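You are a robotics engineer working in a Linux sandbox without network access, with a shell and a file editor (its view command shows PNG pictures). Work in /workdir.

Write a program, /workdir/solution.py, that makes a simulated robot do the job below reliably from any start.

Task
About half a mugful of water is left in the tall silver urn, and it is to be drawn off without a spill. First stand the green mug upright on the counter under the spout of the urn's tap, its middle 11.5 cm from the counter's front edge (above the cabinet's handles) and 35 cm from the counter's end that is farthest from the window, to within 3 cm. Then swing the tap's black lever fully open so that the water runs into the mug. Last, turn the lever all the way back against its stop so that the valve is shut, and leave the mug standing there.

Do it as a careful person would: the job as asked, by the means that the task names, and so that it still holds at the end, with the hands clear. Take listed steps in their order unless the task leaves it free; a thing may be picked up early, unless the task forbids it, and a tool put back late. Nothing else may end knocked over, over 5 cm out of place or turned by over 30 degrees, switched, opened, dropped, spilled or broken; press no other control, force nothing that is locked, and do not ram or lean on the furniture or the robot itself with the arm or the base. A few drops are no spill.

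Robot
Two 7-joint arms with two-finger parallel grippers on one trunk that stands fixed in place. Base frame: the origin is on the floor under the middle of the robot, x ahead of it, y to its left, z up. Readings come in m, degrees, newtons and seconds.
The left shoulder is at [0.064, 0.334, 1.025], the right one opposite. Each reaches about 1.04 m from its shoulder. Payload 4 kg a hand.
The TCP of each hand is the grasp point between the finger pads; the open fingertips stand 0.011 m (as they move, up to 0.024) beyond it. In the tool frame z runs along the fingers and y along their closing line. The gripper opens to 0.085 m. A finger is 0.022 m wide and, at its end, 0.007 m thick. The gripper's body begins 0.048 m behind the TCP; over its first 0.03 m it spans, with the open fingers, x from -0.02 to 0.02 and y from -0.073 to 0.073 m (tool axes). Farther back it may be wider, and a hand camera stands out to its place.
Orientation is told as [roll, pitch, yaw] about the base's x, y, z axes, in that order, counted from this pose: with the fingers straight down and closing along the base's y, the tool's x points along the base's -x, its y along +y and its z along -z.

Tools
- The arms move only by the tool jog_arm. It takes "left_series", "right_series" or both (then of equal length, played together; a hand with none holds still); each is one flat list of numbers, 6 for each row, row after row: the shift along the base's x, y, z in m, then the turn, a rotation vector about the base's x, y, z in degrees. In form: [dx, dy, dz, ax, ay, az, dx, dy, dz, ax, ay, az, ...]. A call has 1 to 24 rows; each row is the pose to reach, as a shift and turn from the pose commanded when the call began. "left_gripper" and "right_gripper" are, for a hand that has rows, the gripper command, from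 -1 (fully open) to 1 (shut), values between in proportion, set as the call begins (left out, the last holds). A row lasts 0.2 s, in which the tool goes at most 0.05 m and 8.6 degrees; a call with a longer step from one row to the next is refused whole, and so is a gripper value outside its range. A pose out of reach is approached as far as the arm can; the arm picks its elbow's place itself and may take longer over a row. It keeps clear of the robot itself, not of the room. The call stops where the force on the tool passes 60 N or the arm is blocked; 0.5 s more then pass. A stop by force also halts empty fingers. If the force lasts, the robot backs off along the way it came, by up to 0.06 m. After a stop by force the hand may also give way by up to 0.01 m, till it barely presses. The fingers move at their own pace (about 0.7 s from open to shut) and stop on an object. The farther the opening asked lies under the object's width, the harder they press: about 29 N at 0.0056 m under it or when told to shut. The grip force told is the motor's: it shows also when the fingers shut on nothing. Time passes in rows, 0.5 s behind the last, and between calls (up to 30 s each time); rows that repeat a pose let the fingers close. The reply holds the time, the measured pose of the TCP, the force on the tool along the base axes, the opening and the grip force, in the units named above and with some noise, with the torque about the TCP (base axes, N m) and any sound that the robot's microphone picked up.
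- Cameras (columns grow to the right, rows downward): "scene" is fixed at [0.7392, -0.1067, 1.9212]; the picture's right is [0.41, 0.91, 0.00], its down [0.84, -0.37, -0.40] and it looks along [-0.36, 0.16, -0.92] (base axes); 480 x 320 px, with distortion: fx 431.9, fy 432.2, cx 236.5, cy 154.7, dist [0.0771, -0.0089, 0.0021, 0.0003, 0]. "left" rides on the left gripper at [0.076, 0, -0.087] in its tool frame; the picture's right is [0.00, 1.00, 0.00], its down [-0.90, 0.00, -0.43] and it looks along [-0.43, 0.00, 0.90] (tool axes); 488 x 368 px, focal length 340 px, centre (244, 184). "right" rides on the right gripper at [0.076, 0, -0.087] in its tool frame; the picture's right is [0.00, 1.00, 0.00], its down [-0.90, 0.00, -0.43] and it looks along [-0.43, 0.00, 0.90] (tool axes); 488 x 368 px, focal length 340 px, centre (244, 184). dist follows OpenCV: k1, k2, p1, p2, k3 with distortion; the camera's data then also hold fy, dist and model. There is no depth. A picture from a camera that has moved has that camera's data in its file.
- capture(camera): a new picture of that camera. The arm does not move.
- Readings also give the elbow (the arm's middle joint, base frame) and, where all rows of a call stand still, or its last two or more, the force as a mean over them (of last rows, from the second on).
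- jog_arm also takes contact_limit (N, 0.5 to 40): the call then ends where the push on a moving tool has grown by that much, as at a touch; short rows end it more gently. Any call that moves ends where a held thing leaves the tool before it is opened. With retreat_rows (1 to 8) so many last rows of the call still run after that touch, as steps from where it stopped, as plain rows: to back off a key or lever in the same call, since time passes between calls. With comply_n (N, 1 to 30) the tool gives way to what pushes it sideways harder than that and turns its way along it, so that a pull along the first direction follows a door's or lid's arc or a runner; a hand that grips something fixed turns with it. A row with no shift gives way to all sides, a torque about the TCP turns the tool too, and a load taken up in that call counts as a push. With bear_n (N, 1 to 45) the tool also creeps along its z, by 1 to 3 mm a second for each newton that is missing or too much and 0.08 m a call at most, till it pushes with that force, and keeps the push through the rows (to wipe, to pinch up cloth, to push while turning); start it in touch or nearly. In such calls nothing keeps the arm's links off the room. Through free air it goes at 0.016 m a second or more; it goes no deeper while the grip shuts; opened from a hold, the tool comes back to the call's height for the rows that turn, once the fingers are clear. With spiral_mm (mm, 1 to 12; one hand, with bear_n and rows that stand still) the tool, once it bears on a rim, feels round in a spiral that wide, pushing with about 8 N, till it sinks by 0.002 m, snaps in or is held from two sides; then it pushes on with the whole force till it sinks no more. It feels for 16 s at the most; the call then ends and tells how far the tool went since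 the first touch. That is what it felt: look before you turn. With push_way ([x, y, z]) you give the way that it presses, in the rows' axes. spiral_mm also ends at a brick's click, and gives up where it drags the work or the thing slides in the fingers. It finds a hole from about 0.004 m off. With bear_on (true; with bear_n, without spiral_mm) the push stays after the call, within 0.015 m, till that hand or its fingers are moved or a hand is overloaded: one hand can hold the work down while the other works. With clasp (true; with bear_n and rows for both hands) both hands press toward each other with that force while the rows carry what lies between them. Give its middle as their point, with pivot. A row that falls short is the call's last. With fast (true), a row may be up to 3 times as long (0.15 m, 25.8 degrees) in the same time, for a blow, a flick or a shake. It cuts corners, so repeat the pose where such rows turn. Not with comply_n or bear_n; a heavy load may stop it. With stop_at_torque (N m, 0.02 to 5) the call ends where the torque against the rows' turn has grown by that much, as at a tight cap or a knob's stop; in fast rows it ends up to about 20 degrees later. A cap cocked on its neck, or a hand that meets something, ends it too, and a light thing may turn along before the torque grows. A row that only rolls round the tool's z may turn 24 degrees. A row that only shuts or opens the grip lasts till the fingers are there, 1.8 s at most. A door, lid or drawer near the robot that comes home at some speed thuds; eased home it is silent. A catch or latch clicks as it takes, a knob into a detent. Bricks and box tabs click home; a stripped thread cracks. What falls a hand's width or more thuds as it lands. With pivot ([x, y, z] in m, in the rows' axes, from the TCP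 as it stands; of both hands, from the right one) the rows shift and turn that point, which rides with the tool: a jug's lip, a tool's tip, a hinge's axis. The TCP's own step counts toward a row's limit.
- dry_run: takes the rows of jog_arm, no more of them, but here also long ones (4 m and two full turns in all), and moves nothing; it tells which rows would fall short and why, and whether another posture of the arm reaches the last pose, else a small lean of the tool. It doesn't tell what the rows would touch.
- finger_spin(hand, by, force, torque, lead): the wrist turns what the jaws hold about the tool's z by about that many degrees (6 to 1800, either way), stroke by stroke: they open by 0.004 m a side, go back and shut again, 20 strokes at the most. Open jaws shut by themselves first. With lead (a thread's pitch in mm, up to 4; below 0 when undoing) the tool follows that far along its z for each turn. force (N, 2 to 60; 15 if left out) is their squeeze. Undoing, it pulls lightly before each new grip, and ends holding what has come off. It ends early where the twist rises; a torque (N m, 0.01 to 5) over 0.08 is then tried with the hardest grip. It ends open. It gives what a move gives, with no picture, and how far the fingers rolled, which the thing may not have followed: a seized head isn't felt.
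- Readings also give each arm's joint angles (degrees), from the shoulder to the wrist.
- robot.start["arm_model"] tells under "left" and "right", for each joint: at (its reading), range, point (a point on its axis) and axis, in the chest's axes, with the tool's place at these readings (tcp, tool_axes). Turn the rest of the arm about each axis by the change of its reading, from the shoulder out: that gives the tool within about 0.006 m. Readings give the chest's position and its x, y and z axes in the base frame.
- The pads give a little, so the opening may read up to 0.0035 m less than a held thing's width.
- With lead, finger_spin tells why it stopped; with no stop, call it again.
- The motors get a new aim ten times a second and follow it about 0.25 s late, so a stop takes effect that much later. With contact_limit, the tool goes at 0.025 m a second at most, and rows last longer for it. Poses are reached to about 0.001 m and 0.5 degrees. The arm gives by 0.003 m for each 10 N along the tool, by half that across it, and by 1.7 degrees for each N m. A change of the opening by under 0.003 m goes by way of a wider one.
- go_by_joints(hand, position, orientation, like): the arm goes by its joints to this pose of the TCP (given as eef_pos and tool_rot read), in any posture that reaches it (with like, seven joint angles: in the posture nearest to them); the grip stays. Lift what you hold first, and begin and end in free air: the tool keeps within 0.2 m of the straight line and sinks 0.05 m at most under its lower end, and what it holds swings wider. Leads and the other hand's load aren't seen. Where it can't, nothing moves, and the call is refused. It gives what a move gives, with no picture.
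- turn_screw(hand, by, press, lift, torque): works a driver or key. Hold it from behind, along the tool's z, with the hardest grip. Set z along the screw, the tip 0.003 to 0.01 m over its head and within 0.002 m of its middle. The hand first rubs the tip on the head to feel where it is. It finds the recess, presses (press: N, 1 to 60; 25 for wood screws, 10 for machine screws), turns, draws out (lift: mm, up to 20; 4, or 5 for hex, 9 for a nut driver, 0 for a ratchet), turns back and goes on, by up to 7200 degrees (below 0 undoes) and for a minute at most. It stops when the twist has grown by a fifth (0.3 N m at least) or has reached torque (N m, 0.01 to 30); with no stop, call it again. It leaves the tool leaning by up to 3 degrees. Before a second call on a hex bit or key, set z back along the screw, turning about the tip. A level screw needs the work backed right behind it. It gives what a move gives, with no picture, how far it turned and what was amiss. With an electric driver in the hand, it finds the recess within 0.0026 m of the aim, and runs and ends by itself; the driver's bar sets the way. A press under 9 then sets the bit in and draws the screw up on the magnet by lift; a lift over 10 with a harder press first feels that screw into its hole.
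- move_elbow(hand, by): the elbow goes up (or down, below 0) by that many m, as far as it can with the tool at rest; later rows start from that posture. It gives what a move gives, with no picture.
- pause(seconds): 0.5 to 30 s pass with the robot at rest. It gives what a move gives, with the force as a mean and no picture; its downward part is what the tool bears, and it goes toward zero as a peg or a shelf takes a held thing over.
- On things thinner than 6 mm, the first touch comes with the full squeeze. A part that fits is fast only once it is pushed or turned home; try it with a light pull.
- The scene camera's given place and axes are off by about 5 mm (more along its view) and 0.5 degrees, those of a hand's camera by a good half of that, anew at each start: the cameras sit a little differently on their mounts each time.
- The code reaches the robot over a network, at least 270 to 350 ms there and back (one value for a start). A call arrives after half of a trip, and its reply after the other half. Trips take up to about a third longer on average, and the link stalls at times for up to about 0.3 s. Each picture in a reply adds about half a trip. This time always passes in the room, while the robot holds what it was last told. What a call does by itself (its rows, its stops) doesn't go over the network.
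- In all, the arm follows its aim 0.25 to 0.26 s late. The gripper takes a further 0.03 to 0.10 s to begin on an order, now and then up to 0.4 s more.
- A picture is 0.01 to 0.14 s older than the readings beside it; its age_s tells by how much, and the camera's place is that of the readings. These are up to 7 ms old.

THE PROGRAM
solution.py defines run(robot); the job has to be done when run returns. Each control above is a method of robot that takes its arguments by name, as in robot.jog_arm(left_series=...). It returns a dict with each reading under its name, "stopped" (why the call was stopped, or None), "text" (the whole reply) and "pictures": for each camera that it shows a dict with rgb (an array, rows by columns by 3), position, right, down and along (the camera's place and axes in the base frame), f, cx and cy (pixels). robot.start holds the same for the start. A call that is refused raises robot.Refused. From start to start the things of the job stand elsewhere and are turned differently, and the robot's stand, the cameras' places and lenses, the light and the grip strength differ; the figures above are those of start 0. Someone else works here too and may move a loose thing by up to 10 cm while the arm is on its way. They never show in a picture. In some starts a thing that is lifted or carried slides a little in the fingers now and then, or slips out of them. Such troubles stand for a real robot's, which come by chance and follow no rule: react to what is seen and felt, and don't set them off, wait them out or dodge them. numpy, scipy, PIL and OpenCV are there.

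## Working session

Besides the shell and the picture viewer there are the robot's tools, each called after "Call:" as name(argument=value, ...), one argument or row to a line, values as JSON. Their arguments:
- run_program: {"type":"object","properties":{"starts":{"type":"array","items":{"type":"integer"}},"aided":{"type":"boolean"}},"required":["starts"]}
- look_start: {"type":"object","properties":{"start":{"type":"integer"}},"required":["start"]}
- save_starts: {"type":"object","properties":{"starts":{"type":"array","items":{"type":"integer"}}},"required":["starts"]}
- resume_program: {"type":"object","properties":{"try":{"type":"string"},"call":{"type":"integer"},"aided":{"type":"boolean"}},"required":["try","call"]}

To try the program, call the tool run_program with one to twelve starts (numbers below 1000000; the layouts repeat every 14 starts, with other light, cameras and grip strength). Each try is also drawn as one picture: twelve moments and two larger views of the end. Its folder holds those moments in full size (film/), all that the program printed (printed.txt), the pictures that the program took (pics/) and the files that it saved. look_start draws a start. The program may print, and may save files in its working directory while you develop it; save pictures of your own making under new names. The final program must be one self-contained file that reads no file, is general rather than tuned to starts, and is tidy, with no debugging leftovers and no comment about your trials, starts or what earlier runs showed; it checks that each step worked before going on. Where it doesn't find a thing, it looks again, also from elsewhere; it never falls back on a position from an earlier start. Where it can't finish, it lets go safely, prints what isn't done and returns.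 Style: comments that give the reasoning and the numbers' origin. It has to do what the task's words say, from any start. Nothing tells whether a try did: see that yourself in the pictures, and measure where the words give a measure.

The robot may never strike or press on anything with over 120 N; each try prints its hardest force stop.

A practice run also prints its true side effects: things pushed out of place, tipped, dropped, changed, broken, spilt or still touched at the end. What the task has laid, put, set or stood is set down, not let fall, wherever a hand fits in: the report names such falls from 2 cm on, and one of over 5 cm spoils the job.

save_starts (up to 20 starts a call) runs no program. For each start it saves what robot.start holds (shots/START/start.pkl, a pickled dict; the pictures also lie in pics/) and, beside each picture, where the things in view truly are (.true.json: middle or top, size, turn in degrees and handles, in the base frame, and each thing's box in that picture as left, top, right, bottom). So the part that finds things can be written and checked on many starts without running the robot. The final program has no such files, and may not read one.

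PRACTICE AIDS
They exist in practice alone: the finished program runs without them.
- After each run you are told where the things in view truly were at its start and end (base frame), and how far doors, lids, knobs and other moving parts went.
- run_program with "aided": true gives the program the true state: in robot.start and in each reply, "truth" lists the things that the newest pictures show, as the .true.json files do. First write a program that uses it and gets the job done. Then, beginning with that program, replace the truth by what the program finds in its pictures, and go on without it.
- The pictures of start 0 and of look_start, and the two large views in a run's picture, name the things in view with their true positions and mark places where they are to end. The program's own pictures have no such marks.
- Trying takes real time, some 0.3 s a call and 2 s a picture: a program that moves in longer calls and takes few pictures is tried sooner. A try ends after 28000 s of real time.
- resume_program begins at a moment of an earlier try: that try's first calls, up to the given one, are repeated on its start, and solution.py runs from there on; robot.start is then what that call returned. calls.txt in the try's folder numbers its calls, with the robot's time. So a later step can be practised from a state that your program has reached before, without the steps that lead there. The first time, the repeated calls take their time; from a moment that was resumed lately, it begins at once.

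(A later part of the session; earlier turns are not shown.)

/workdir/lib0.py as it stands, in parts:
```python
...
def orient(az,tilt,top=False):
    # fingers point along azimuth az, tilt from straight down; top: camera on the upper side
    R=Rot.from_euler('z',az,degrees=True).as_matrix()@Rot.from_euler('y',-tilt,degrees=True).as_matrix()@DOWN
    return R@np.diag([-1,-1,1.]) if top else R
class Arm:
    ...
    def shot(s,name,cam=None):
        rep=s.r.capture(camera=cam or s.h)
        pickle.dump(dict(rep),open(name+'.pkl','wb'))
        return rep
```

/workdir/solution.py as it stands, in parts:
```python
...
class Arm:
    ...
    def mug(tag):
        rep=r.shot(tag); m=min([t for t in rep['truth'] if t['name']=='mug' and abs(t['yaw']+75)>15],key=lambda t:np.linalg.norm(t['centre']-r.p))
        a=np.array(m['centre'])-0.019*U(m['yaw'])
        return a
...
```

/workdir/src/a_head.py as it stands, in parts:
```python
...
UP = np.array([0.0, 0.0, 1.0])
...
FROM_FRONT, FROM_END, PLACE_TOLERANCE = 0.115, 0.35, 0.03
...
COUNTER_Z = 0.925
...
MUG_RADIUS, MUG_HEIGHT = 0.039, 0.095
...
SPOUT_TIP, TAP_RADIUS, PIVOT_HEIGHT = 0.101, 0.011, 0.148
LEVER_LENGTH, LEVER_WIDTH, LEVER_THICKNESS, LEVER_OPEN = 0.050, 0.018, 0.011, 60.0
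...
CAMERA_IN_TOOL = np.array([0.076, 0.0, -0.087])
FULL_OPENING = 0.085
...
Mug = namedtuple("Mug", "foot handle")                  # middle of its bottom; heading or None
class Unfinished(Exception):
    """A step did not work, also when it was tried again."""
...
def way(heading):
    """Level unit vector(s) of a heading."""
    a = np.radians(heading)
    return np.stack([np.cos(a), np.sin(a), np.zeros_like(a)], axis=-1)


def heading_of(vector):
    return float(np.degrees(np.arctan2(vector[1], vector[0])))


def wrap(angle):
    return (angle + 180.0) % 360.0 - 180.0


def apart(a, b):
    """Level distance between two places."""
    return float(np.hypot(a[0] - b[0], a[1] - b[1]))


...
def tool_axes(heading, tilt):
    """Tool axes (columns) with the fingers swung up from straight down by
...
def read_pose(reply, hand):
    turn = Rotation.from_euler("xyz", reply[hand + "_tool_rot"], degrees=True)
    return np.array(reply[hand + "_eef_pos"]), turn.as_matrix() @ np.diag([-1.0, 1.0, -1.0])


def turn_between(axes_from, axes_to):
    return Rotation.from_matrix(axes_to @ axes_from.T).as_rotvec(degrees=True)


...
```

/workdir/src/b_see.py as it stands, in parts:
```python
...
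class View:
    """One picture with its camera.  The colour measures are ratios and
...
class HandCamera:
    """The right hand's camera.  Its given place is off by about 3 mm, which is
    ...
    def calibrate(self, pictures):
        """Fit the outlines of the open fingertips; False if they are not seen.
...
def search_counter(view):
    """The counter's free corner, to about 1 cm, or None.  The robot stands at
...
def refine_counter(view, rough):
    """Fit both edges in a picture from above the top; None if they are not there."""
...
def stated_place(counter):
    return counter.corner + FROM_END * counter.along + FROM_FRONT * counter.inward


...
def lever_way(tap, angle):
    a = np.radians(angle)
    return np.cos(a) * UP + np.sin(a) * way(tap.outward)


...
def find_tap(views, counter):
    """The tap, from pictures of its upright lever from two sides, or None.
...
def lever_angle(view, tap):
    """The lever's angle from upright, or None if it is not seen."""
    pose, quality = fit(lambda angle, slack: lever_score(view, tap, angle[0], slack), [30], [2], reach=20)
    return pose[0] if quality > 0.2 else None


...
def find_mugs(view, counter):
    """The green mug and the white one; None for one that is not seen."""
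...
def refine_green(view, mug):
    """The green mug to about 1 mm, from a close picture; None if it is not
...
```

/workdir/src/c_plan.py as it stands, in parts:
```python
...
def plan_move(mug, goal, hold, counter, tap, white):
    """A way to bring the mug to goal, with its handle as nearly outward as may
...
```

```bash
cd /workdir; cat > src/d_move.py <<'E'
# -------------------------------------------------------------------- motion

OPEN, HALF_OPEN, SHUT = -1.0, 0.0, 1.0
FREE_HEIGHT = 0.18      # with the TCP so high, the whole hand is at least 7 cm over the mugs


class Hand:
    """One arm.  Each call starts from the measured pose, so errors do not add up."""

    def __init__(self, robot, side):
        self.robot, self.side = robot, side
        self.read(robot.start)

    def read(self, reply):
        side = self.side
        self.position, self.axes = read_pose(reply, side)
        self.gap = reply[side + "_finger_gap"]
        self.force = np.array(reply.get(side + "_mean force", reply[side + "_force"]))
        return not reply.get("stopped")

    def jog(self, poses, grip=None, **guards):
        """One call with these poses as its rows; False if it was stopped."""
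        rows = [[*(position - self.position), *turn_between(self.axes, axes)] for position, axes in poses]
        order = {self.side + "_series": [float(x) for x in np.ravel(rows)]}
        if grip is not None:
            order[self.side + "_gripper"] = grip
        return self.read(self.robot.jog_arm(**order, **guards))

    def move(self, position, axes=None, step=0.04, still=1, **options):
        """Go straight to a pose; False if stopped or out of reach.  The rows
        keep under the limits of 0.05 m, 8.6 degrees and 24 to a call."""
        axes = self.axes if axes is None else axes
        for _ in range(4):
            shift, turn = position - self.position, turn_between(self.axes, axes)
            count = int(max(np.linalg.norm(shift) / step, np.linalg.norm(turn) / 8)) + 1
            poses = [(self.position + share * shift,
                      Rotation.from_rotvec(share * turn, degrees=True).as_matrix() @ self.axes)
                     for share in np.arange(1, min(count, 20) + 1) / count]
            if not self.jog(poses + poses[-1:] * still, **options):
                return False
            if count <= 20:
                break
        return (np.linalg.norm(position - self.position) < 0.005
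                and np.linalg.norm(turn_between(self.axes, axes)) < 3)

    def grip(self, command):
        """Move the fingers; they take 0.7 s and may begin 0.5 s late."""
        self.jog([(self.position, self.axes)] * 6, grip=command)

    def back_off(self, distance):
        """Draw the hand back along its fingers, the way that it came."""
        return self.move(self.position - distance * self.axes[:, 2], contact_limit=10)

    def rise(self):
        """Back off to the height at which the hand may move about freely."""
        low = COUNTER_Z + FREE_HEIGHT - self.position[2]
        if low > 0.005:
            self.move(self.position - low / max(-self.axes[2, 2], 0.5) * self.axes[:, 2])

    def travel(self, position, axes, grip=None):
        """Go through free air; by the joints, if the arm's posture ends the straight way."""
        self.rise()
        if self.move(position, axes, grip=grip):
            return True
        turn = Rotation.from_matrix(axes @ np.diag([-1.0, 1.0, -1.0])).as_euler("xyz", degrees=True)
        return self.move(position, axes)


E
cat > src/e_job.py <<'E'
# ----------------------------------------------------------------------- job

class Job:
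    def __init__(self, robot):
        self.robot = robot
        self.hand = Hand(robot, "right")
        self.camera = HandCamera(robot.start)
        self.counter = self.tap = self.mug = self.white = None
        self.tap_may_be_open = False
        self.to_do = ["stand the mug under the spout", "draw the water", "shut the tap"]

    # ---- looking

    def shoot(self):
        """What the hand camera's view is made of."""
        picture = self.robot.capture(camera="right")["pictures"]["right"]
        return picture, self.hand.position, self.hand.gap

    def look(self):
        return self.camera.view(*self.shoot())

    def look_from_scene(self):
        return View(self.robot.capture(camera="scene")["pictures"]["scene"])

    def aim(self, target, heading, tilt, pitch, distance):
        """Bring the camera to this distance from target, which then lies pitch below level."""
        axes = tool_axes(heading, tilt)
        sight = np.cos(np.radians(pitch)) * way(heading) - np.sin(np.radians(pitch)) * UP
        self.hand.travel(target - distance * sight - axes @ CAMERA_IN_TOOL, axes, grip=OPEN)

    def aim_at_counter(self, attempt):
        """Straight down on the counter's free part; then aslant at its back and at its front."""
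        u, v, *camera = ((0.18, 0.20, 65, 26, 90, 0.50), (0.15, 0.36, 90, 40, 70, 0.42),
                         (0.25, 0.14, 35, 40, 70, 0.42))[attempt % 3]
        corner, along, inward = self.counter
        self.aim(corner + u * along + v * inward, heading_of(along) + camera[0], *camera[1:])

    def aim_at_tap(self, turn):
        """At the lever's height over the mug's place, heading turned from the counter's front edge."""
        target = stated_place(self.counter) + 0.03 * self.counter.along + 0.17 * UP
        self.aim(target, heading_of(self.counter.along) + turn, 55, 45, 0.24)

    def clear_arms(self):
        """Take the left hand aside and the right one out of the scene camera's way."""
        left, height = Hand(self.robot, "left"), COUNTER_Z + 0.3
        if left.position[1] < 0.3:                  # round its own shoulder, not close by it
            left.move(np.array([0.36, 0.33, height]))
        left.move(np.array([0.28, 0.52, height]))
        if left.position[1] < 0.4:
            raise Unfinished("the left hand cannot be moved out of the way")
        # Half a roll brings the camera to the far side; the last joint allows only this way round.
        for heading in (90, 0):
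            self.hand.move(np.array([0.33, -0.2, height]), tool_axes(heading, 0))

    def find_counter_and_tap(self):
        scene = self.look_from_scene()
        self.counter = search_counter(scene) or search_counter(View(self.robot.start["pictures"]["scene"]))
        for heading in (20, 50, -10):
            if self.counter is None:
                self.aim(np.array([0.42, 0.0, COUNTER_Z]), heading, 26, 90, 0.5)
                self.counter = search_counter(self.look())
        if self.counter is None:
            raise Unfinished("the counter is not seen")

        pictures = [self.robot.start["pictures"]["right"]]
        for attempt, turns in enumerate(((40, 0), (30, -10), (20, -20))):
            self.aim_at_counter(attempt)
            shots = [self.shoot()]
            for turn in turns:
                self.aim_at_tap(turn)
                shots.append(self.shoot())
            pictures += [shot[0] for shot in shots]
            if not self.camera.calibrate(pictures):
                continue
            above, *sides = [self.camera.view(*shot) for shot in shots]
            counter = refine_counter(above, self.counter)
            self.counter = counter or self.counter
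            self.tap = find_tap(sides, self.counter)
            if counter and self.tap:
                self.mug, self.white = find_mugs(above, self.counter)
                return
        raise Unfinished("the fingers, the counter's edges or the tap are not seen")

    def survey(self):
        """Find the mugs anew from above, and from elsewhere while one is missing."""
        self.mug = None
        for attempt in range(3):
            self.aim_at_counter(attempt)
            green, white = find_mugs(self.look(), self.counter)
            self.white = white or self.white
            if green and green.handle is not None:
                self.mug = green
            if self.mug and self.white:
                break
        if self.mug is None:
            raise Unfinished("the green mug is not seen standing on the counter")

    def sees_mug(self):
        """Look closely whether the mug is still where it was thought, and note its exact place."""
        self.mug = refine_green(self.look(), self.mug)
        return self.mug is not None

    # ---- the mug

    def goal(self):
        """The task's place is about 3 cm from the spout.  The mug's axis goes
        16 mm towards it from the spout, which leaves the stream 19 mm from the
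        wall; with the handle outward, the middle of the whole is at the place."""
        offset = stated_place(self.counter) - self.tap.foot
        goal = self.tap.foot + offset * min(1.0, 0.016 / np.linalg.norm(offset))
        if apart(goal, stated_place(self.counter)) > PLACE_TOLERANCE - 0.006:
            raise Unfinished("the spout is not over the place that the task names")
        return goal

    def mug_is_placed(self):
        return (apart(self.mug.foot, self.goal()) < 0.006
                and abs(wrap(self.mug.handle - self.tap.outward)) < 45)

    def take_mug(self, heading, hold):
        """Grip the mug; False, with the hand empty, if it is not as expected.
        It is looked at again at each stage, as someone may have moved it."""
        hand, axes = self.hand, tool_axes(heading, hold.tilt)

        def short_of_mug(distance):
            return self.mug.foot + hold.height * UP - distance * axes[:, 2]

        far = (FREE_HEIGHT - hold.height) / -axes[2, 2]
        if (hand.travel(short_of_mug(far), axes, grip=OPEN) and self.sees_mug()
                and hand.move(short_of_mug(0.07), axes) and self.sees_mug()
                and hand.move(short_of_mug(0.04), axes, contact_limit=5)
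                and hand.move(short_of_mug(0.0), axes, contact_limit=5)):
            if self.sees_mug() and apart(self.mug.foot, hand.position) < 0.006:
                hand.grip(SHUT)
                if self.holds_mug():
                    return True
        self.mug = None
        self.let_go()
        return False

    def holds_mug(self):
        """The opening may read 3.5 mm less than the mug's width."""
        return -0.005 < self.hand.gap - 2 * MUG_RADIUS < 0.004

    def carry_mug(self, route, hold):
        """Lift the mug and follow the route until it ends or something changes:
        a mug that slides down in the fingers leaves its 3 N on the counter."""
        hand = self.hand
        height = hand.position[2] + hold.lift - COUNTER_Z
        hand.move(hand.position + hold.lift * UP, step=0.004, still=3)
        load = hand.force
        for (foot, heading), (next_foot, next_heading) in zip(route, route[1:]):
            count = int(apart(foot, next_foot) / 0.06 + abs(next_heading - heading) / 90) + 1
            for share in np.arange(1, count + 1) / count:
                position = foot + share * (next_foot - foot) + height * UP
                axes = tool_axes(heading + share * (next_heading - heading), hold.tilt)
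                arrived = hand.move(position, axes, step=0.005, still=3, contact_limit=4)
                if not arrived or not self.holds_mug() or np.linalg.norm(hand.force - load) > 2.2:
                    return

    def let_go(self):
        """Set a held mug down by touch, open the fingers and back off."""
        hand = self.hand
        if self.holds_mug():
            hand.move(hand.position - (CARRY.lift + 0.008) * UP, step=0.0015, contact_limit=3)
        elif hand.gap < 2 * MUG_RADIUS and hand.position[2] < COUNTER_Z + MUG_HEIGHT + 0.03:
            # A finger may be inside the mug or its handle: opening fully would push it.
            hand.grip(max(OPEN, 1 - 2 * (hand.gap + 0.012) / FULL_OPENING))
            hand.move(hand.position + 0.05 * UP, contact_limit=10)
        hand.grip(OPEN)
        if hand.position[2] < COUNTER_Z + FREE_HEIGHT - 0.02:
            hand.back_off(0.07)

    def stand_mug(self):
        """Move the mug until it is seen in its place.  Each slip or surprise costs one round."""
        goal, staging = self.goal(), self.tap.foot + 0.06 * way(self.tap.outward)
        for _ in range(14):
            if self.mug is None or self.mug.handle is None or self.white is None:
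                self.survey()
            turned_out = abs(wrap(self.mug.handle - self.tap.outward)) < 50
            near = apart(self.mug.foot, (goal + staging) / 2) < 0.045
            under_tap = apart(self.mug.foot, self.tap.foot) < MUG_RADIUS + TAP_RADIUS + LEAST_ROOM
            hold = SLIDE if under_tap or near and turned_out else CARRY
            route = plan_move(self.mug, goal if hold is SLIDE else staging, hold,
                              self.counter, self.tap, self.white)
            if route is None:
                raise Unfinished("there is no room to move the mug")
            if not self.take_mug(route[0][1], hold):
                continue
            handle = self.mug.handle - route[0][1]
            self.carry_mug([(self.mug.foot, route[0][1])] + route[1:], hold)
            self.mug = Mug(np.append(self.hand.position[:2], COUNTER_Z),
                           handle + heading_of(self.hand.axes[:, 2]))
            self.let_go()
            if self.sees_mug() and self.mug_is_placed():
                return
        raise Unfinished("the mug does not come to stand in its place")

    # ---- the tap

    def lever_pose(self, angle):
        """The pads hold the lever's sides 1 cm from its end.  The hand follows
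        half of its turn: steeper, the camera would meet the urn, and flatter,
        the hand would come down on the mug."""
        position = self.tap.foot + PIVOT_HEIGHT * UP + (LEVER_LENGTH - 0.01) * lever_way(self.tap, angle)
        return position, tool_axes(self.tap.outward + 180, 40 + 0.55 * np.clip(angle, 0, LEVER_OPEN))

    def swing(self, start, stop):
        """Swing the lever from start to its stop; True if the stop was felt there."""
        hand, sense = self.hand, 1 if stop > LEVER_OPEN / 2 else -1
        position, axes = self.lever_pose(start)
        felt = False
        if (hand.travel(position - 0.06 * axes[:, 2], axes, grip=HALF_OPEN)
                and hand.move(position, axes, contact_limit=6)):
            hand.grip(SHUT)
            if abs(hand.gap - LEVER_WIDTH) < 0.005:
                # The lever runs at 4 N, so 14 N is its stop; the arm gives by some 6 degrees' worth.
                angles = np.arange(start + 4 * sense, stop + 16 * sense, 4 * sense)
                stopped = not hand.jog([self.lever_pose(angle) for angle in angles], contact_limit=14)
                arm = hand.position - self.tap.foot - PIVOT_HEIGHT * UP
                reached = np.degrees(np.arctan2(arm @ way(self.tap.outward), arm[2]))
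                felt = stopped and sense * (reached - stop) > -8
                if felt:                            # 3 mm more, so that it is let go while pressed home
                    hand.move(hand.position + 0.003 * sense * lever_way(self.tap, stop + 90), step=0.001)
            hand.grip(HALF_OPEN)
        hand.back_off(0.05)
        return felt

    def look_at_tap(self):
        """A view of the lever and into the mug, and the lever's angle in it."""
        for turn in (0, -10, 35):
            self.aim_at_tap(turn)
            view = self.look()
            angle = lever_angle(view, self.tap)
            if angle is not None:
                return view, angle
        raise Unfinished("the lever is not seen")

    def set_lever(self, angle, stop):
        """Bring the lever from angle to a stop, until that is both felt and seen."""
        for _ in range(4):
            felt = self.swing(angle, stop)
            view, angle = self.look_at_tap()
            if felt and abs(angle - stop) < 5:
                return view
        raise Unfinished("the lever stays at %.0f degrees instead of %.0f" % (angle, stop))

    def draw_water(self):
        empty, angle = self.look_at_tap()
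        self.tap_may_be_open = True
        self.set_lever(angle, LEVER_OPEN)
        for _ in range(4):
            self.robot.pause(seconds=5)
            self.look()
        self.set_lever(LEVER_OPEN, 0.0)
        self.tap_may_be_open = False


def run(robot):
    job = Job(robot)
    try:
        job.clear_arms()
        job.find_counter_and_tap()
        job.stand_mug()
        job.draw_water()
    except (Unfinished, robot.Refused) as trouble:
        print("Stopped:", trouble)
E
cat > dev_tail.py <<'E'


# ======== development harness
import pickle
_run = run
LOG = []
class _Proxy:
    def __init__(s, r): s._r = r; s.start = r.start; s.Refused = r.Refused; s.last = dict(r.start); s.n = 0
    def __getattr__(s, name):
        def call(**kw):
            import inspect
            rep = getattr(s._r, name)(**kw); s.n += 1
            who = '/'.join(f.function for f in inspect.stack()[1:7] if f.function not in ('jog', 'call', 'run', '_run', 'shoot', 'look'))
            if name == 'capture':
                pickle.dump({**s.last, **rep, 'who': who}, open('c%03d.pkl' % s.n, 'wb')); LOG.append('%d shot %s' % (s.n, who))
            else:
                s.last = {k: v for k, v in rep.items() if k != 'pictures'}
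                h = 'left' if 'left_series' in kw else 'right'
                LOG.append('%d t%.0f %s %s %s F%s gap %.4f J%s %s' % (s.n, rep['clock'], who, rep[h + '_eef_pos'], rep[h + '_tool_rot'], rep.get(h + '_mean force', rep[h + '_force']), rep[h + '_finger_gap'], np.round(rep[h + '_joint angles']).astype(int).tolist(), (rep['stopped'] or '')[:60]))
            return rep
        return call
def _spy(name):
    f = globals()[name]
    def g(*a, **k):
        r = f(*a, **k)
        with np.printoptions(precision=4, suppress=True): LOG.append('   %s -> %s' % (name, str(r).replace('array', '').replace('np.float64', '')))
        return r
    globals()[name] = g
for _n in ('refine_green', 'find_mugs', 'find_tap', 'lever_angle', 'plan_move', 'refine_counter'): _spy(_n)
if 'water_haze' in globals(): _spy('water_haze')
def run(robot):
    pickle.dump(dict(robot.start), open('start.pkl', 'wb'))
    try: _run(_Proxy(robot))
    finally: open('log.txt', 'w').write('\n'.join(LOG) + '\n')
E
cat > build.sh <<'E'
#!/bin/bash
cd /workdir; cat src/*.py > solution.py; [ "$1" = dev ] && cat dev_tail.py >> solution.py; [ -n "$2" ] && cat $2 >> solution.py; python -c "import solution" && wc -l solution.py
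E
chmod +x build.sh; ./build.sh dev; python - <<'E'
import numpy as np
exec(open('/workdir/src/a_head.py').read())
from lib0 import orient
print(np.allclose(orient(-90,0),tool_axes(90,0)), np.allclose(orient(0,0),tool_axes(180,0)))
E
```

```text
965 solution.py
True True
```

Call:
run_program(
  starts=[0,3,6,9],
  aided=true,
)

```text
start 0: the program ran to its end; ended at 234 s after 101 calls; force stops 0; side effects: none; picture: runs/009_start0/film.png
truly, at the start (base frame, m): mug middle [0.487, 0.146, 0.972], turned -115.0 degrees; tea counter top [0.53, 0.035, 0.925], turned -135.0 degrees; urn tap lever middle [0.554, -0.225, 1.098], turned to 0.0 degrees (shut 0.0, open 60.0); mug middle [0.386, 0.005, 0.972], turned -75.0 degrees; urn heat dial middle [0.62, -0.19, 0.976], turned to 180.0 degrees (shut 180.0, open 0.0); urn middle [0.681, -0.284, 1.2], turned -115.0 degrees
truly, at the end (base frame, m): mug middle [0.526, -0.204, 0.972], turned 154.0 degrees; tea counter top [0.53, 0.035, 0.925], turned -135.0 degrees; urn tap lever middle [0.553, -0.226, 1.098], turned to 0.0 degrees (shut 0.0, open 60.0); mug middle [0.386, 0.005, 0.972], turned -75.0 degrees; urn heat dial middle [0.619, -0.19, 0.976], turned to 180.0 degrees (shut 180.0, open 0.0); urn middle [0.68, -0.284, 1.2], turned -115.0 degrees; urn cord middle [0.811, 0.018, 0.945]; urn lid middle [0.704, -0.295, 1.492], turned -115.0 degrees
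truly, parts that move: urn tap lever turns from 0 (shut) to 60 (open) degrees: 0 at the start, 0 to 60 on the way, 0 at the end; urn heat dial turns from 180 (shut) to 0 (open) degrees: 180 at the start, 180 to 180 on the way, 180 at the end; wooden cabinet drawer slides from 0 (shut) to 475 (open) mm: 0 at the start, 0 to 0 on the way, 0 at the end

start 3: the program ran to its end; ended at 211 s after 92 calls; force stops 0; side effects: none; picture: runs/009_start3/film.png
truly, at the start (base frame, m): mug middle [0.475, 0.137, 0.972], turned -115.0 degrees; tea counter top [0.53, 0.106, 0.925], turned -135.0 degrees; urn tap lever middle [0.554, -0.154, 1.098], turned to 0.0 degrees (shut 0.0, open 60.0); mug middle [0.401, 0.009, 0.972], turned -75.0 degrees; urn heat dial middle [0.62, -0.119, 0.976], turned to 180.0 degrees (shut 180.0, open 0.0); urn middle [0.681, -0.214, 1.2], turned -115.0 degrees
truly, at the end (base frame, m): mug middle [0.53, -0.136, 0.972], turned 158.0 degrees; tea counter top [0.53, 0.106, 0.925], turned -135.0 degrees; urn tap lever middle [0.554, -0.153, 1.098], turned to 0.0 degrees (shut 0.0, open 60.0); mug middle [0.401, 0.009, 0.972], turned -75.0 degrees; urn heat dial middle [0.621, -0.119, 0.976], turned to 180.0 degrees (shut 180.0, open 0.0); urn middle [0.681, -0.213, 1.2], turned -115.0 degrees; urn cord middle [0.811, 0.088, 0.945]; urn lid middle [0.704, -0.224, 1.492], turned -115.0 degrees
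truly, parts that move: urn tap lever turns from 0 (shut) to 60 (open) degrees: 0 at the start, 0 to 59.7 on the way, 0 at the end; urn heat dial turns from 180 (shut) to 0 (open) degrees: 180 at the start, 180 to 180 on the way, 180 at the end; wooden cabinet drawer slides from 0 (shut) to 475 (open) mm: 0 at the start, 0 to 0 on the way, 0 at the end

start 6: the program ran to its end; ended at 223 s after 98 calls; force stops 0; side effects: none; picture: runs/009_start6/film.png
truly, at the start (base frame, m): mug middle [0.634, 0.138, 0.972], turned -115.0 degrees; tea counter top [0.601, 0.106, 0.925], turned -135.0 degrees; urn tap lever middle [0.624, -0.154, 1.098], turned to 0.0 degrees (shut 0.0, open 60.0); mug middle [0.475, 0.006, 0.972], turned -75.0 degrees
truly, at the end (base frame, m): mug middle [0.6, -0.137, 0.972], turned 160.0 degrees; tea counter top [0.601, 0.106, 0.925], turned -135.0 degrees; urn tap lever middle [0.623, -0.156, 1.098], turned to -0.0 degrees (shut 0.0, open 60.0); mug middle [0.475, 0.006, 0.972], turned -75.0 degrees; urn heat dial middle [0.689, -0.12, 0.976], turned to 180.0 degrees (shut 180.0, open 0.0); urn middle [0.751, -0.214, 1.2], turned -115.0 degrees; urn cord middle [0.882, 0.088, 0.945]; urn lid middle [0.774, -0.225, 1.492], turned -115.0 degrees
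truly, parts that move: urn tap lever turns from 0 (shut) to 60 (open) degrees: 0 at the start, 0 to 59.9 on the way, -0 at the end; urn heat dial turns from 180 (shut) to 0 (open) degrees: 180 at the start, 180 to 180 on the way, 180 at the end; wooden cabinet drawer slides from 0 (shut) to 475 (open) mm: 0 at the start, 0 to 0 on the way, 0 at the end

start 9: the program ran to its end; ended at 189 s after 83 calls; force stops 0; side effects: none; picture: runs/009_start9/film.png
truly, at the start (base frame, m): mug middle [0.571, 0.159, 0.972], turned -115.0 degrees; tea counter top [0.566, 0.071, 0.925], turned -135.0 degrees; urn tap lever middle [0.589, -0.19, 1.098], turned to 0.0 degrees (shut 0.0, open 60.0); mug middle [0.457, -0.047, 0.972], turned -75.0 degrees; urn heat dial middle [0.655, -0.155, 0.976], turned to 180.0 degrees (shut 180.0, open 0.0)
truly, at the end (base frame, m): mug middle [0.56, -0.171, 0.972], turned 162.0 degrees; tea counter top [0.566, 0.071, 0.925], turned -135.0 degrees; urn tap lever middle [0.569, -0.181, 1.086], turned to 60.0 degrees (shut 0.0, open 60.0); mug middle [0.457, -0.047, 0.972], turned -75.0 degrees; urn heat dial middle [0.655, -0.155, 0.976], turned to 180.0 degrees (shut 180.0, open 0.0); urn middle [0.716, -0.249, 1.2], turned -115.0 degrees; urn cord middle [0.847, 0.053, 0.945]; urn lid middle [0.739, -0.26, 1.492], turned -115.0 degrees
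truly, parts that move: urn tap lever turns from 0 (shut) to 60 (open) degrees: 0 at the start, 0 to 60 on the way, 60 at the end; urn heat dial turns from 180 (shut) to 0 (open) degrees: 180 at the start, 180 to 180 on the way, 180 at the end; wooden cabinet drawer slides from 0 (shut) to 475 (open) mm: 0 at the start, 0 to 0 on the way, 0 at the end
Stopped: the lever stays at 58 degrees instead of 60
```

```bash
cd /workdir; cut -c1-230 runs/009_start6/log.txt | sed 's/stand_mug/SM/;s/draw_water/DW/;s/find_counter_and_tap/FC/'
```

```text
1 t1 move/clear_arms/<module> [0.2799, 0.519, 1.2254] [0.0, -0.1, 0.0] F[0.9, -0.2, 0.4] gap 0.0852 J[-5, -3, 33, 76, 2, 106, -141] 
2 t5 move/clear_arms/<module> [0.3294, -0.1996, 1.225] [-0.2, 0.1, -90.1] F[-1.4, -0.6, -0.4] gap 0.0850 J[80, -2, 52, 75, 2, 106, 62] 
3 t8 move/clear_arms/<module> [0.331, -0.2001, 1.2248] [0.0, -0.1, -179.8] F[-0.2, -0.9, 0.5] gap 0.0850 J[72, -2, 45, 75, 1, 106, -26] 
4 shot look_from_scene/FC/<module>/_run_code
5 t12 move/travel/aim/aim_at_counter/FC [0.5085, 0.0326, 1.3141] [0.3, 25.9, -159.1] F[-0.5, -0.3, -0.8] gap 0.0850 J[53, 31, 38, 20, -18, 107, -12] 
6 shot FC/<module>/_run_code
7 t16 move/travel/aim/aim_at_tap/FC [0.4774, -0.1461, 1.1531] [-0.1, 55.1, 176.1] F[-0.1, 0.2, 0.0] gap 0.0850 J[83, -6, 29, 117, 65, 53, -91] 
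8 shot FC/<module>/_run_code
9 t19 move/travel/aim/aim_at_tap/FC [0.5185, -0.0585, 1.1521] [-0.2, 55.1, 135.7] F[0.5, -0.1, -0.4] gap 0.0850 J[75, 33, 31, 70, 39, 85, -97] 
10 shot FC/<module>/_run_code
   refine_counter -> Counter(corner=([0.2766, 0.0338, 0.925 ]), along=([ 0.7056, -0.7086,  0.    ]), inward=([0.7086, 0.7056, 0.    ]))
   find_tap -> Tap(foot=([ 0.6231, -0.1556,  0.925 ]), outward=(155.375))
   find_mugs -> (Mug(foot=([0.6414, 0.155 , 0.925 ]), handle=-114.0), Mug(foot=([0.4672, 0.026 , 0.925 ]), handle=-74.0))
   plan_move -> [(([0.6414, 0.155 , 0.925 ]), 65.2604820523446), (([0.6373, 0.0542, 0.925 ]), 48.60016968088094), (([ 0.5685, -0.1306,  0.925 ]), -18.041079804973688)]
11 t26 move/travel/take_mug/SM [0.6087, 0.0882, 1.1053] [0.2, 34.8, -114.5] F[0.6, -0.4, -0.3] gap 0.0850 J[10, 37, -38, 60, 7, 57, 27] 
12 shot sees_mug/take_mug/SM
   refine_green -> Mug(foot=([0.6416, 0.153 , 0.925 ]), handle=-116.0)
13 t28 move/take_mug/SM [0.6256, 0.1163, 1.0531] [-0.1, 35.0, -114.6] F[0.6, 0.6, 0.4] gap 0.0850 J[14, 42, -37, 60, 9, 52, 26] 
14 shot sees_mug/take_mug/SM
   refine_green -> Mug(foot=([0.6419, 0.1537, 0.925 ]), handle=-116.0)
15 t31 move/take_mug/SM [0.6325, 0.1322, 1.0297] [0.0, 35.0, -115.1] F[-0.9, -0.8, 0.2] gap 0.0850 J[16, 45, -35, 60, 10, 49, 25] 
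16 t33 move/take_mug/SM [0.6412, 0.1543, 0.9987] [-0.1, 35.0, -114.6] F[0.1, -0.4, 0.1] gap 0.0850 J[18, 49, -34, 58, 11, 47, 25] 
17 shot sees_mug/take_mug/SM
   refine_green -> Mug(foot=([0.6421, 0.1542, 0.925 ]), handle=-116.0)
18 t36 grip/take_mug/SM [0.6416, 0.1539, 0.9992] [0.0, 35.0, -114.6] F[0.18, 0.2, 0.2] gap 0.0772 J[18, 49, -34, 58, 11, 47, 25] 
19 t38 move/carry_mug/SM [0.6416, 0.1538, 1.0113] [0.0, 35.1, -114.6] F[0.24, -0.27, -2.52] gap 0.0772 J[18, 48, -34, 56, 11, 49, 25] 
20 t42 move/carry_mug/SM [0.6403, 0.1042, 1.0124] [-0.1, 35.1, -123.2] F[0.06, -0.21, -3.04] gap 0.0772 J[15, 42, -31, 68, 10, 42, 18] 
21 t45 move/carry_mug/SM [0.6373, 0.0546, 1.0108] [-0.1, 34.6, -131.1] F[-0.27, -0.03, -2.62] gap 0.0772 J[13, 36, -27, 76, 9, 37, 12] 
22 t48 move/carry_mug/SM [0.623, 0.0174, 1.0113] [0.3, 35.2, -144.6] F[-0.07, 0.05, -2.78] gap 0.0772 J[20, 29, -16, 86, 12, 30, -5] 
23 t51 move/carry_mug/SM [0.6102, -0.0202, 1.0123] [-0.1, 35.2, -158.5] F[0.05, 0.23, -2.69] gap 0.0772 J[29, 25, -4, 92, 16, 29, -23] 
24 t54 move/carry_mug/SM [0.595, -0.0567, 1.0103] [0.0, 34.9, -171.3] F[-0.12, -0.13, -2.85] gap 0.0772 J[39, 22, 7, 96, 22, 31, -41] 
25 t58 move/carry_mug/SM [0.5826, -0.0932, 1.0107] [0.1, 35.0, 175.5] F[0.05, 0.1, -2.65] gap 0.0772 J[47, 21, 15, 98, 27, 36, -57] 
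26 t60 move/carry_mug/SM [0.5694, -0.1306, 1.0115] [-0.1, 35.2, 162.1] F[0.18, 0.05, -2.98] gap 0.0772 J[52, 21, 21, 99, 30, 42, -71] 
27 t64 move/let_go/SM [0.5692, -0.1308, 0.9994] [-0.1, 35.2, 162.1] F[-0.1, -0.2, -1.5] gap 0.0772 J[52, 22, 21, 100, 30, 40, -72] stopped in row 11 (right hand): the force on the tool change
28 t66 grip/let_go/SM [0.569, -0.1307, 0.9994] [-0.1, 35.2, 162.1] F[0.13, 0.11, -0.18] gap 0.0852 J[52, 22, 21, 100, 30, 40, -72] 
29 t70 move/back_off/let_go/SM [0.5289, -0.1185, 1.0579] [-0.1, 35.2, 162.1] F[0.3, -0.4, -0.8] gap 0.0852 J[57, 15, 20, 98, 31, 51, -72] 
30 shot sees_mug/SM
   refine_green -> Mug(foot=([ 0.5689, -0.1308,  0.925 ]), handle=162.0)
   plan_move -> [(([ 0.5689, -0.1308,  0.925 ]), -13.082270935463427), (([ 0.6131, -0.1431,  0.925 ]), -15.827371607654168)]
31 t72 move/rise/travel/take_mug/SM [0.4977, -0.1081, 1.1036] [-0.1, 35.2, 162.1] F[-0.3, -0.2, 0.1] gap 0.0852 J[61, 11, 18, 94, 31, 60, -73] 
32 t74 move/travel/take_mug/SM [0.4475, -0.1013, 1.1058] [-0.2, 51.8, 166.3] F[0.5, -0.7, -0.6] gap 0.0852 J[75, 6, 14, 112, 58, 61, -104] 
33 shot sees_mug/take_mug/SM
   refine_green -> Mug(foot=([ 0.5654, -0.1296,  0.925 ]), handle=162.0)
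34 t76 move/take_mug/SM [0.5117, -0.1171, 1.048] [-0.2, 51.8, 166.8] F[0.1, 1.1, -1.1] gap 0.0852 J[67, 13, 19, 116, 66, 45, -109] 
35 shot sees_mug/take_mug/SM
   refine_green -> Mug(foot=([ 0.5681, -0.1306,  0.925 ]), handle=162.0)
36 t79 move/take_mug/SM [0.5376, -0.1233, 1.031] [-0.1, 52.3, 166.9] F[-0.2, 0.9, -0.6] gap 0.0852 J[64, 17, 21, 116, 69, 40, -112] 
37 t81 move/take_mug/SM [0.5665, -0.1297, 1.0054] [0.7, 51.7, 167.5] F[-0.2, -0.1, -0.7] gap 0.0852 J[62, 22, 24, 114, 72, 33, -113] 
38 shot sees_mug/take_mug/SM
   refine_green -> Mug(foot=([ 0.5671, -0.1303,  0.925 ]), handle=162.0)
39 t84 grip/take_mug/SM [0.5672, -0.13, 1.0059] [0.6, 51.7, 167.5] F[0.22, -0.2, -0.1] gap 0.0784 J[62, 22, 24, 114, 72, 33, -113] 
40 t86 move/carry_mug/SM [0.5672, -0.1311, 1.0061] [0.7, 51.7, 167.5] F[0.13, -0.09, -2.6] gap 0.0784 J[62, 21, 24, 115, 72, 33, -113] 
41 t90 move/carry_mug/SM [0.613, -0.1442, 1.0087] [-0.6, 52.4, 163.9] F[0.14, -0.21, -3.13] gap 0.0784 J[56, 25, 25, 109, 69, 31, -109] 
42 t91 move/let_go/SM [0.6133, -0.1436, 1.0064] [-0.6, 52.4, 163.9] F[-0.4, 1.1, -2.3] gap 0.0784 J[56, 25, 25, 109, 70, 31, -110] stopped in row 4 (right hand): the force on the tool changed
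43 t94 grip/let_go/SM [0.6134, -0.1436, 1.0064] [-0.6, 52.4, 163.9] F[0.0, 0.02, -0.38] gap 0.0850 J[56, 25, 25, 109, 70, 31, -110] 
44 t97 move/back_off/let_go/SM [0.5602, -0.1284, 1.0487] [-0.6, 52.4, 163.9] F[-1.0, 0.8, 0.7] gap 0.0850 J[62, 17, 22, 110, 64, 41, -106] 
45 shot sees_mug/SM
   refine_green -> Mug(foot=([ 0.6157, -0.1429,  0.925 ]), handle=160.0)
46 t100 move/rise/travel/aim/aim_at_tap [0.4876, -0.1086, 1.1063] [-0.7, 52.4, 163.9] F[0.4, 0.0, 0.1] gap 0.0850 J[70, 9, 16, 109, 58, 57, -102] 
47 t102 move/travel/aim/aim_at_tap/look_at_tap [0.5281, -0.0547, 1.1514] [0.4, 54.8, 134.8] F[0.6, 0.4, -0.1] gap 0.0850 J[68, 34, 20, 66, 44, 90, -99] 
48 shot look_at_tap/DW
   lever_angle -> -0.5
49 t104 move/travel/swing/set_lever/DW [0.5873, -0.1413, 1.1598] [-0.2, 39.8, 155.5] F[0.1, -0.3, -0.7] gap 0.0433 J[48, 17, 14, 78, 32, 66, -68] 
50 t108 move/swing/set_lever/DW [0.6261, -0.1543, 1.1114] [-0.2, 40.3, 154.9] F[0.6, -0.3, 0.2] gap 0.0433 J[44, 22, 15, 81, 32, 58, -69] 
51 t110 grip/swing/set_lever/DW [0.6256, -0.1551, 1.112] [-0.1, 40.3, 154.9] F[-1.15, -1.34, 0.24] gap 0.0181 J[44, 22, 15, 81, 32, 58, -69] 
52 t112 swing/set_lever/DW [0.619, -0.1519, 1.1122] [0.5, 47.7, 155.7] F[-1.7, 1.6, 0.3] gap 0.0181 J[51, 21, 19, 88, 43, 53, -80] stopped in row 5 (right hand): the force on the tool changed
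53 t114 grip/swing/set_lever/DW [0.6196, -0.1532, 1.114] [0.5, 48.2, 156.2] F[-0.1, 0.1, 0.04] gap 0.0427 J[51, 20, 19, 89, 44, 53, -80] 
54 t117 move/back_off/swing/set_lever/DW [0.5851, -0.1394, 1.1469] [0.5, 48.2, 156.2] F[0.5, 0.5, 0.1] gap 0.0427 J[55, 17, 18, 88, 44, 60, -81] 
55 t119 move/travel/aim/aim_at_tap/look_at_tap [0.5264, -0.0538, 1.1546] [-0.3, 55.3, 134.5] F[-0.1, 0.7, -0.7] gap 0.0854 J[68, 33, 20, 66, 44, 90, -100] 
56 shot look_at_tap/set_lever/DW
   lever_angle -> 13.5
57 t121 move/travel/swing/set_lever/DW [0.5751, -0.1323, 1.1525] [-0.1, 47.5, 155.2] F[0.4, -0.2, 0.5] gap 0.0429 J[56, 16, 16, 86, 44, 62, -81] 
58 t125 move/swing/set_lever/DW [0.6139, -0.1522, 1.1109] [-0.1, 47.5, 155.2] F[0.7, 0.7, 0.5] gap 0.0429 J[51, 20, 18, 89, 44, 53, -81] 
59 t127 grip/swing/set_lever/DW [0.6144, -0.15, 1.1112] [-0.3, 47.3, 155.2] F[2.28, 2.19, 0.33] gap 0.0178 J[51, 20, 18, 89, 43, 53, -81] 
60 t130 swing/set_lever/DW [0.5991, -0.1436, 1.1034] [-0.4, 67.6, 155.2] F[-3.2, -0.7, -0.8] gap 0.0178 J[66, 24, 26, 105, 75, 53, -120] stopped in row 10 (right hand): the force on the tool change
61 t132 grip/swing/set_lever/DW [0.6012, -0.1443, 1.1043] [-1.8, 67.6, 153.9] F[-0.4, 0.07, -0.18] gap 0.0423 J[66, 24, 26, 105, 76, 52, -120] 
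62 t136 move/back_off/swing/set_lever/DW [0.5578, -0.1258, 1.1229] [-1.8, 67.6, 153.9] F[0.3, 0.6, -0.2] gap 0.0423 J[71, 20, 24, 106, 72, 60, -118] 
63 t137 move/travel/aim/aim_at_tap/look_at_tap [0.5264, -0.0539, 1.154] [0.4, 55.0, 135.2] F[-0.3, -0.7, -1.1] gap 0.0853 J[68, 33, 21, 66, 43, 90, -99] 
64 shot look_at_tap/set_lever/DW
   lever_angle -> 46.75
65 t140 move/travel/swing/set_lever/DW [0.547, -0.1202, 1.125] [0.2, 65.7, 155.6] F[-0.8, 0.5, 0.4] gap 0.0431 J[74, 20, 26, 104, 68, 60, -114] 
66 t143 move/swing/set_lever/DW [0.5963, -0.1433, 1.1014] [0.2, 65.6, 155.5] F[0.3, -0.6, -0.8] gap 0.0431 J[68, 24, 28, 104, 72, 52, -116] 
67 t146 grip/swing/set_lever/DW [0.5965, -0.142, 1.1013] [0.0, 65.7, 155.4] F[1.23, 1.54, 0.0] gap 0.0181 J[68, 24, 28, 104, 72, 51, -116] 
68 t148 swing/set_lever/DW [0.5923, -0.1405, 1.0952] [-1.2, 73.6, 154.3] F[1.8, 2.7, 0.0] gap 0.0181 J[72, 28, 30, 110, 82, 54, -131] stopped in row 7 (right hand): the force on the tool changed
69 t150 move/swing/set_lever/DW [0.5922, -0.1406, 1.0952] [-1.2, 73.5, 154.6] F[6.2, 5.0, 3.5] gap 0.0181 J[72, 27, 30, 110, 83, 54, -131] 
70 t153 grip/swing/set_lever/DW [0.5922, -0.1406, 1.0952] [-1.1, 73.5, 154.7] F[0.01, 0.12, -0.16] gap 0.0424 J[72, 27, 30, 110, 83, 54, -131] 
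71 t156 move/back_off/swing/set_lever/DW [0.5473, -0.1228, 1.1072] [-1.0, 73.0, 154.2] F[0.0, -0.3, -0.8] gap 0.0424 J[77, 24, 28, 110, 78, 61, -129] 
72 t157 move/travel/aim/aim_at_tap/look_at_tap [0.5248, -0.0538, 1.152] [0.4, 55.1, 135.5] F[-0.4, 0.4, 0.0] gap 0.0852 J[70, 33, 23, 67, 42, 88, -98] 
73 shot look_at_tap/set_lever/DW
   lever_angle -> 60.25
74 t164 DW/<module>/_run_code/_run_module_as_main [0.5248, -0.0537, 1.1522] [0.4, 55.1, 135.5] F[-0.06, 0.14, -0.08] gap 0.0852 J[70, 33, 23, 67, 42, 88, -98] 
75 shot DW/<module>
76 t170 DW/<module>/_run_code/_run_module_as_main [0.5248, -0.0537, 1.1523] [0.4, 55.1, 135.5] F[-0.06, 0.03, 0.07] gap 0.0852 J[70, 33, 23, 67, 42, 88, -98] 
77 shot DW/<module>
78 t177 DW/<module>/_run_code/_run_module_as_main [0.5248, -0.0537, 1.1523] [0.4, 55.1, 135.5] F[-0.07, -0.01, -0.01] gap 0.0852 J[70, 33, 23, 67, 42, 88, -98] 
79 shot DW/<module>
80 t183 DW/<module>/_run_code/_run_module_as_main [0.5248, -0.0537, 1.1523] [0.4, 55.1, 135.5] F[-0.01, 0.1, -0.03] gap 0.0852 J[70, 33, 23, 67, 42, 88, -98] 
81 shot DW/<module>
82 t185 move/travel/swing/set_lever/DW [0.5401, -0.1161, 1.1105] [-0.5, 73.1, 154.9] F[-0.6, 0.1, -0.1] gap 0.0427 J[79, 24, 28, 110, 76, 62, -128] 
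83 t189 move/swing/set_lever/DW [0.5918, -0.1412, 1.0919] [-0.3, 73.1, 155.1] F[-0.4, -0.1, 0.5] gap 0.0427 J[71, 28, 30, 109, 82, 54, -131] 
84 t191 grip/swing/set_lever/DW [0.5921, -0.1402, 1.0918] [-0.4, 73.1, 155.1] F[0.8, 1.37, 0.14] gap 0.0181 J[72, 28, 30, 109, 82, 54, -131] 
85 t195 swing/set_lever/DW [0.611, -0.1505, 1.1091] [0.1, 43.8, 155.4] F[1.7, 0.4, -0.2] gap 0.0181 J[50, 20, 18, 86, 38, 55, -75] stopped in row 14 (right hand): the force on the tool change
86 t197 grip/swing/set_lever/DW [0.6101, -0.1499, 1.1092] [0.2, 43.9, 155.4] F[0.11, -0.06, 0.02] gap 0.0423 J[50, 20, 18, 87, 38, 55, -76] 
87 t200 move/back_off/swing/set_lever/DW [0.5781, -0.134, 1.1464] [0.1, 43.9, 155.4] F[-0.3, -0.1, -0.4] gap 0.0423 J[54, 17, 17, 84, 38, 63, -76] 
88 t202 move/travel/aim/aim_at_tap/look_at_tap [0.5277, -0.0545, 1.1511] [0.2, 55.1, 134.8] F[-0.3, -0.1, -0.1] gap 0.0845 J[70, 34, 24, 66, 42, 88, -98] 
89 shot look_at_tap/set_lever/DW
   lever_angle -> 9.25
90 t204 move/travel/swing/set_lever/DW [0.579, -0.1356, 1.1559] [0.2, 44.9, 155.5] F[0.0, 0.0, -0.7] gap 0.0431 J[56, 17, 19, 84, 38, 63, -75] 
91 t208 move/swing/set_lever/DW [0.6155, -0.1521, 1.1114] [0.1, 45.0, 155.5] F[-0.5, -1.8, 0.2] gap 0.0431 J[51, 20, 20, 87, 38, 54, -76] 
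92 t210 grip/swing/set_lever/DW [0.6153, -0.1522, 1.1112] [0.1, 45.0, 155.5] F[-0.02, -0.01, 0.18] gap 0.0180 J[51, 20, 20, 87, 38, 54, -76] 
93 t212 swing/set_lever/DW [0.6197, -0.1538, 1.112] [0.3, 39.6, 155.7] F[-1.1, 0.6, -1.8] gap 0.0180 J[46, 22, 18, 81, 30, 58, -67] stopped in row 5 (right hand): the force on the tool changed
94 t214 move/swing/set_lever/DW [0.6198, -0.154, 1.112] [0.1, 39.5, 155.5] F[-9.2, 1.8, -2.9] gap 0.0180 J[46, 21, 18, 81, 30, 58, -67] 
95 t217 grip/swing/set_lever/DW [0.6198, -0.154, 1.112] [0.0, 39.5, 155.5] F[-0.04, 0.09, -0.03] gap 0.0422 J[46, 21, 18, 81, 30, 58, -67] 
96 t220 move/back_off/swing/set_lever/DW [0.5938, -0.1434, 1.1531] [0.0, 40.0, 155.5] F[-0.1, -0.2, 0.0] gap 0.0422 J[49, 18, 17, 79, 31, 64, -67] 
97 t223 move/travel/aim/aim_at_tap/look_at_tap [0.5263, -0.0535, 1.1528] [-0.2, 55.0, 134.7] F[-0.2, -0.9, -0.6] gap 0.0847 J[71, 34, 25, 67, 42, 88, -98] 
98 shot look_at_tap/set_lever/DW
   lever_angle -> 0.75
```

```bash
cd /workdir; grep -n "draw_water\|lever_angle" runs/009_start9/log.txt | cut -c1-230| sed 's/stand_mug/SM/;s/draw_water/DW/;s/find_counter_and_tap/FC/' | head -30
```

```text
63:50 shot look_at_tap/DW
64:   lever_angle -> -1.5
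65:51 t116 move/travel/swing/set_lever/DW [0.5509, -0.1751, 1.1585] [-0.1, 40.3, 155.3] F[0.7, 0.2, 0.1] gap 0.0424 J[25, 12, -15, 87, 42, 68, -76] 
66:52 t119 move/swing/set_lever/DW [0.5902, -0.1905, 1.1127] [0.1, 39.8, 155.8] F[0.3, 0.2, 1.3] gap 0.0424 J[22, 16, -13, 89, 44, 60, -76] 
67:53 t122 grip/swing/set_lever/DW [0.5902, -0.1901, 1.1132] [0.3, 39.8, 155.8] F[0.47, 0.76, 0.2] gap 0.0177 J[22, 16, -13, 89, 44, 60, -76] 
68:54 t124 swing/set_lever/DW [0.5834, -0.187, 1.1129] [0.5, 50.1, 155.6] F[0.4, 1.0, 1.3] gap 0.0177 J[30, 15, -11, 98, 59, 58, -94] stopped in row 6 (right hand): the force on the tool changed
69:55 t126 grip/swing/set_lever/DW [0.5834, -0.1862, 1.1129] [-0.2, 50.0, 155.5] F[0.05, 0.11, 0.14] gap 0.0426 J[29, 14, -11, 98, 59, 57, -93] 
70:56 t130 move/back_off/swing/set_lever/DW [0.5469, -0.1714, 1.1464] [-0.3, 50.0, 155.5] F[-0.1, 0.6, -0.7] gap 0.0426 J[32, 10, -13, 97, 56, 64, -91] 
72:58 shot look_at_tap/set_lever/DW
73:   lever_angle -> 10.25
74:59 t134 move/travel/swing/set_lever/DW [0.5433, -0.1685, 1.1551] [0.1, 46.0, 155.6] F[-0.2, -0.2, 0.0] gap 0.0429 J[30, 11, -14, 92, 50, 67, -85] 
75:60 t137 move/swing/set_lever/DW [0.5801, -0.188, 1.1122] [0.3, 45.5, 155.7] F[-0.1, 0.1, 0.4] gap 0.0429 J[27, 14, -12, 95, 52, 58, -86] 
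76:61 t140 grip/swing/set_lever/DW [0.5804, -0.1858, 1.1123] [0.1, 45.6, 155.6] F[1.67, 1.92, 0.05] gap 0.0180 J[27, 14, -12, 95, 52, 58, -86] 
77:62 t142 swing/set_lever/DW [0.57, -0.1813, 1.108] [-0.4, 62.8, 155.0] F[-0.4, 2.2, 0.2] gap 0.0180 J[38, 16, -10, 109, 78, 62, -117] stopped in row 9 (right hand): the force on the tool changed
78:63 t145 grip/swing/set_lever/DW [0.5695, -0.1832, 1.108] [-0.4, 62.8, 155.0] F[0.18, 0.07, -0.09] gap 0.0424 J[37, 16, -10, 110, 78, 62, -117] 
79:64 t148 move/back_off/swing/set_lever/DW [0.5306, -0.1635, 1.1319] [-0.5, 62.8, 154.9] F[0.4, 0.1, -0.6] gap 0.0424 J[42, 13, -12, 109, 74, 68, -115] 
81:66 shot look_at_tap/set_lever/DW
82:   lever_angle -> 25.5
83:67 t152 move/travel/swing/set_lever/DW [0.5278, -0.1629, 1.1459] [-0.2, 54.0, 155.2] F[0.4, 0.7, -0.7] gap 0.0425 J[37, 10, -13, 101, 61, 67, -100] 
84:68 t155 move/swing/set_lever/DW [0.5722, -0.1824, 1.109] [0.0, 54.0, 155.8] F[-0.1, 1.1, 0.0] gap 0.0425 J[33, 14, -10, 103, 66, 58, -102] 
85:69 t158 grip/swing/set_lever/DW [0.5721, -0.1823, 1.1094] [-0.1, 54.1, 155.7] F[0.14, 0.25, 0.02] gap 0.0183 J[33, 14, -10, 103, 66, 58, -102] 
86:70 t160 swing/set_lever/DW [0.5603, -0.1766, 1.1001] [0.1, 69.3, 155.6] F[-2.0, 3.2, 0.1] gap 0.0183 J[42, 19, -9, 114, 86, 67, -129] stopped in row 8 (right hand): the force on the tool changed
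87:71 t163 grip/swing/set_lever/DW [0.5617, -0.178, 1.1009] [0.1, 69.2, 155.6] F[-0.08, 0.28, -0.36] gap 0.0422 J[42, 19, -9, 114, 86, 67, -129] 
88:72 t166 move/back_off/swing/set_lever/DW [0.5206, -0.1594, 1.1195] [0.1, 69.2, 155.5] F[0.8, 0.1, 0.5] gap 0.0422 J[46, 16, -12, 114, 81, 73, -127] 
90:74 shot look_at_tap/set_lever/DW
91:   lever_angle -> 56.25
92:75 t171 move/travel/swing/set_lever/DW [0.5057, -0.1538, 1.1141] [-0.2, 70.8, 155.4] F[-0.4, -0.5, 0.2] gap 0.0434 J[50, 16, -11, 116, 82, 76, -131] 
93:76 t174 move/swing/set_lever/DW [0.5552, -0.1752, 1.0951] [-0.2, 70.7, 155.4] F[-0.1, 0.5, -0.6] gap 0.0434 J[44, 20, -8, 116, 88, 68, -132] 
94:77 t177 grip/swing/set_lever/DW [0.5554, -0.1746, 1.0952] [-0.3, 70.8, 155.4] F[0.6, 1.15, 0.16] gap 0.0180 J[44, 20, -8, 116, 88, 68, -132] 
95:78 t178 swing/set_lever/DW [0.5546, -0.1743, 1.0935] [-1.2, 73.7, 154.4] F[2.2, 3.0, 11.1] gap 0.0180 J[45, 21, -8, 118, 91, 71, -137] 
```

```bash
cd /workdir; grep find_tap runs/009_start9/log.txt; sed -n 48,53p runs/009_start9/calls.txt | cut -c1-150; cat > exp.py <<'E'

def run(robot):
    np.set_printoptions(precision=1,suppress=True)
    tap=Tap(np.array([0.589,-0.190,0.925]),155.3)
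    st=dict(robot.start); 
    r=robot.pause(seconds=0.5)
    class R: pass
    rr=R(); rr.start=r; rr.jog_arm=robot.jog_arm
    h=Hand(rr,'right'); piv=tap.foot+PIVOT_HEIGHT*UP
    A=tool_axes(tap.outward+180,57); P=lambda a:piv+0.04*lever_way(tap,a)
    def show(tag,a):
        rep=robot.pause(seconds=0.5); h.read(rep); B=np.array([lever_way(tap,a+90),lever_way(tap,a),way(tap.outward+90)])
        arm=h.position-piv
        lv=[t['now'] for t in robot.capture(camera='right')['truth'] if t['name']=='urn tap lever'] if tag[0]=='*' else ''
        print(tag,a,'at %.1f'%np.degrees(np.arctan2(arm@way(tap.outward),arm[2])),'err',B@(h.position-P(a))*1000,'F',B@h.force,'g',h.gap,rep['right_gripper_force'],lv)
    h.travel(P(0)-0.06*A[:,2],A,grip=0); h.move(P(0),A,contact_limit=6)
    for g in (0.62,1.0):
        h.grip(g); show('grip',0)
        for a in (12,24,36,48,56,60,64,68):
            ok=h.jog([(P(a-3+k),A) for k in range(4)] if a>56 else [(P(a-12+2*k),A) for k in range(1,7)] if a<56 else [(P(50+2*k),A) for k in range(4)],contact_limit=14); show('*'+str(ok) if a>55 else str(ok),a)
        h.grip(0); h.move(P(60),A); h.grip(g)
        ok=h.jog([(P(a),A) for a in np.arange(57,-15,-3)],contact_limit=14); show('*back '+str(ok),0)
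        h.grip(0); show('*free',0); h.move(P(0),A)
E
cat src/*.py exp.py > solution.py
```

```text
   find_tap -> Tap(foot=([ 0.5875, -0.1901,  0.925 ]), outward=(155.625))
48 111.4 s jog_arm
49 113.3 s jog_arm
50 113.7 s capture
51 115.8 s jog_arm
52 119.3 s jog_arm
53 121.8 s jog_arm
```

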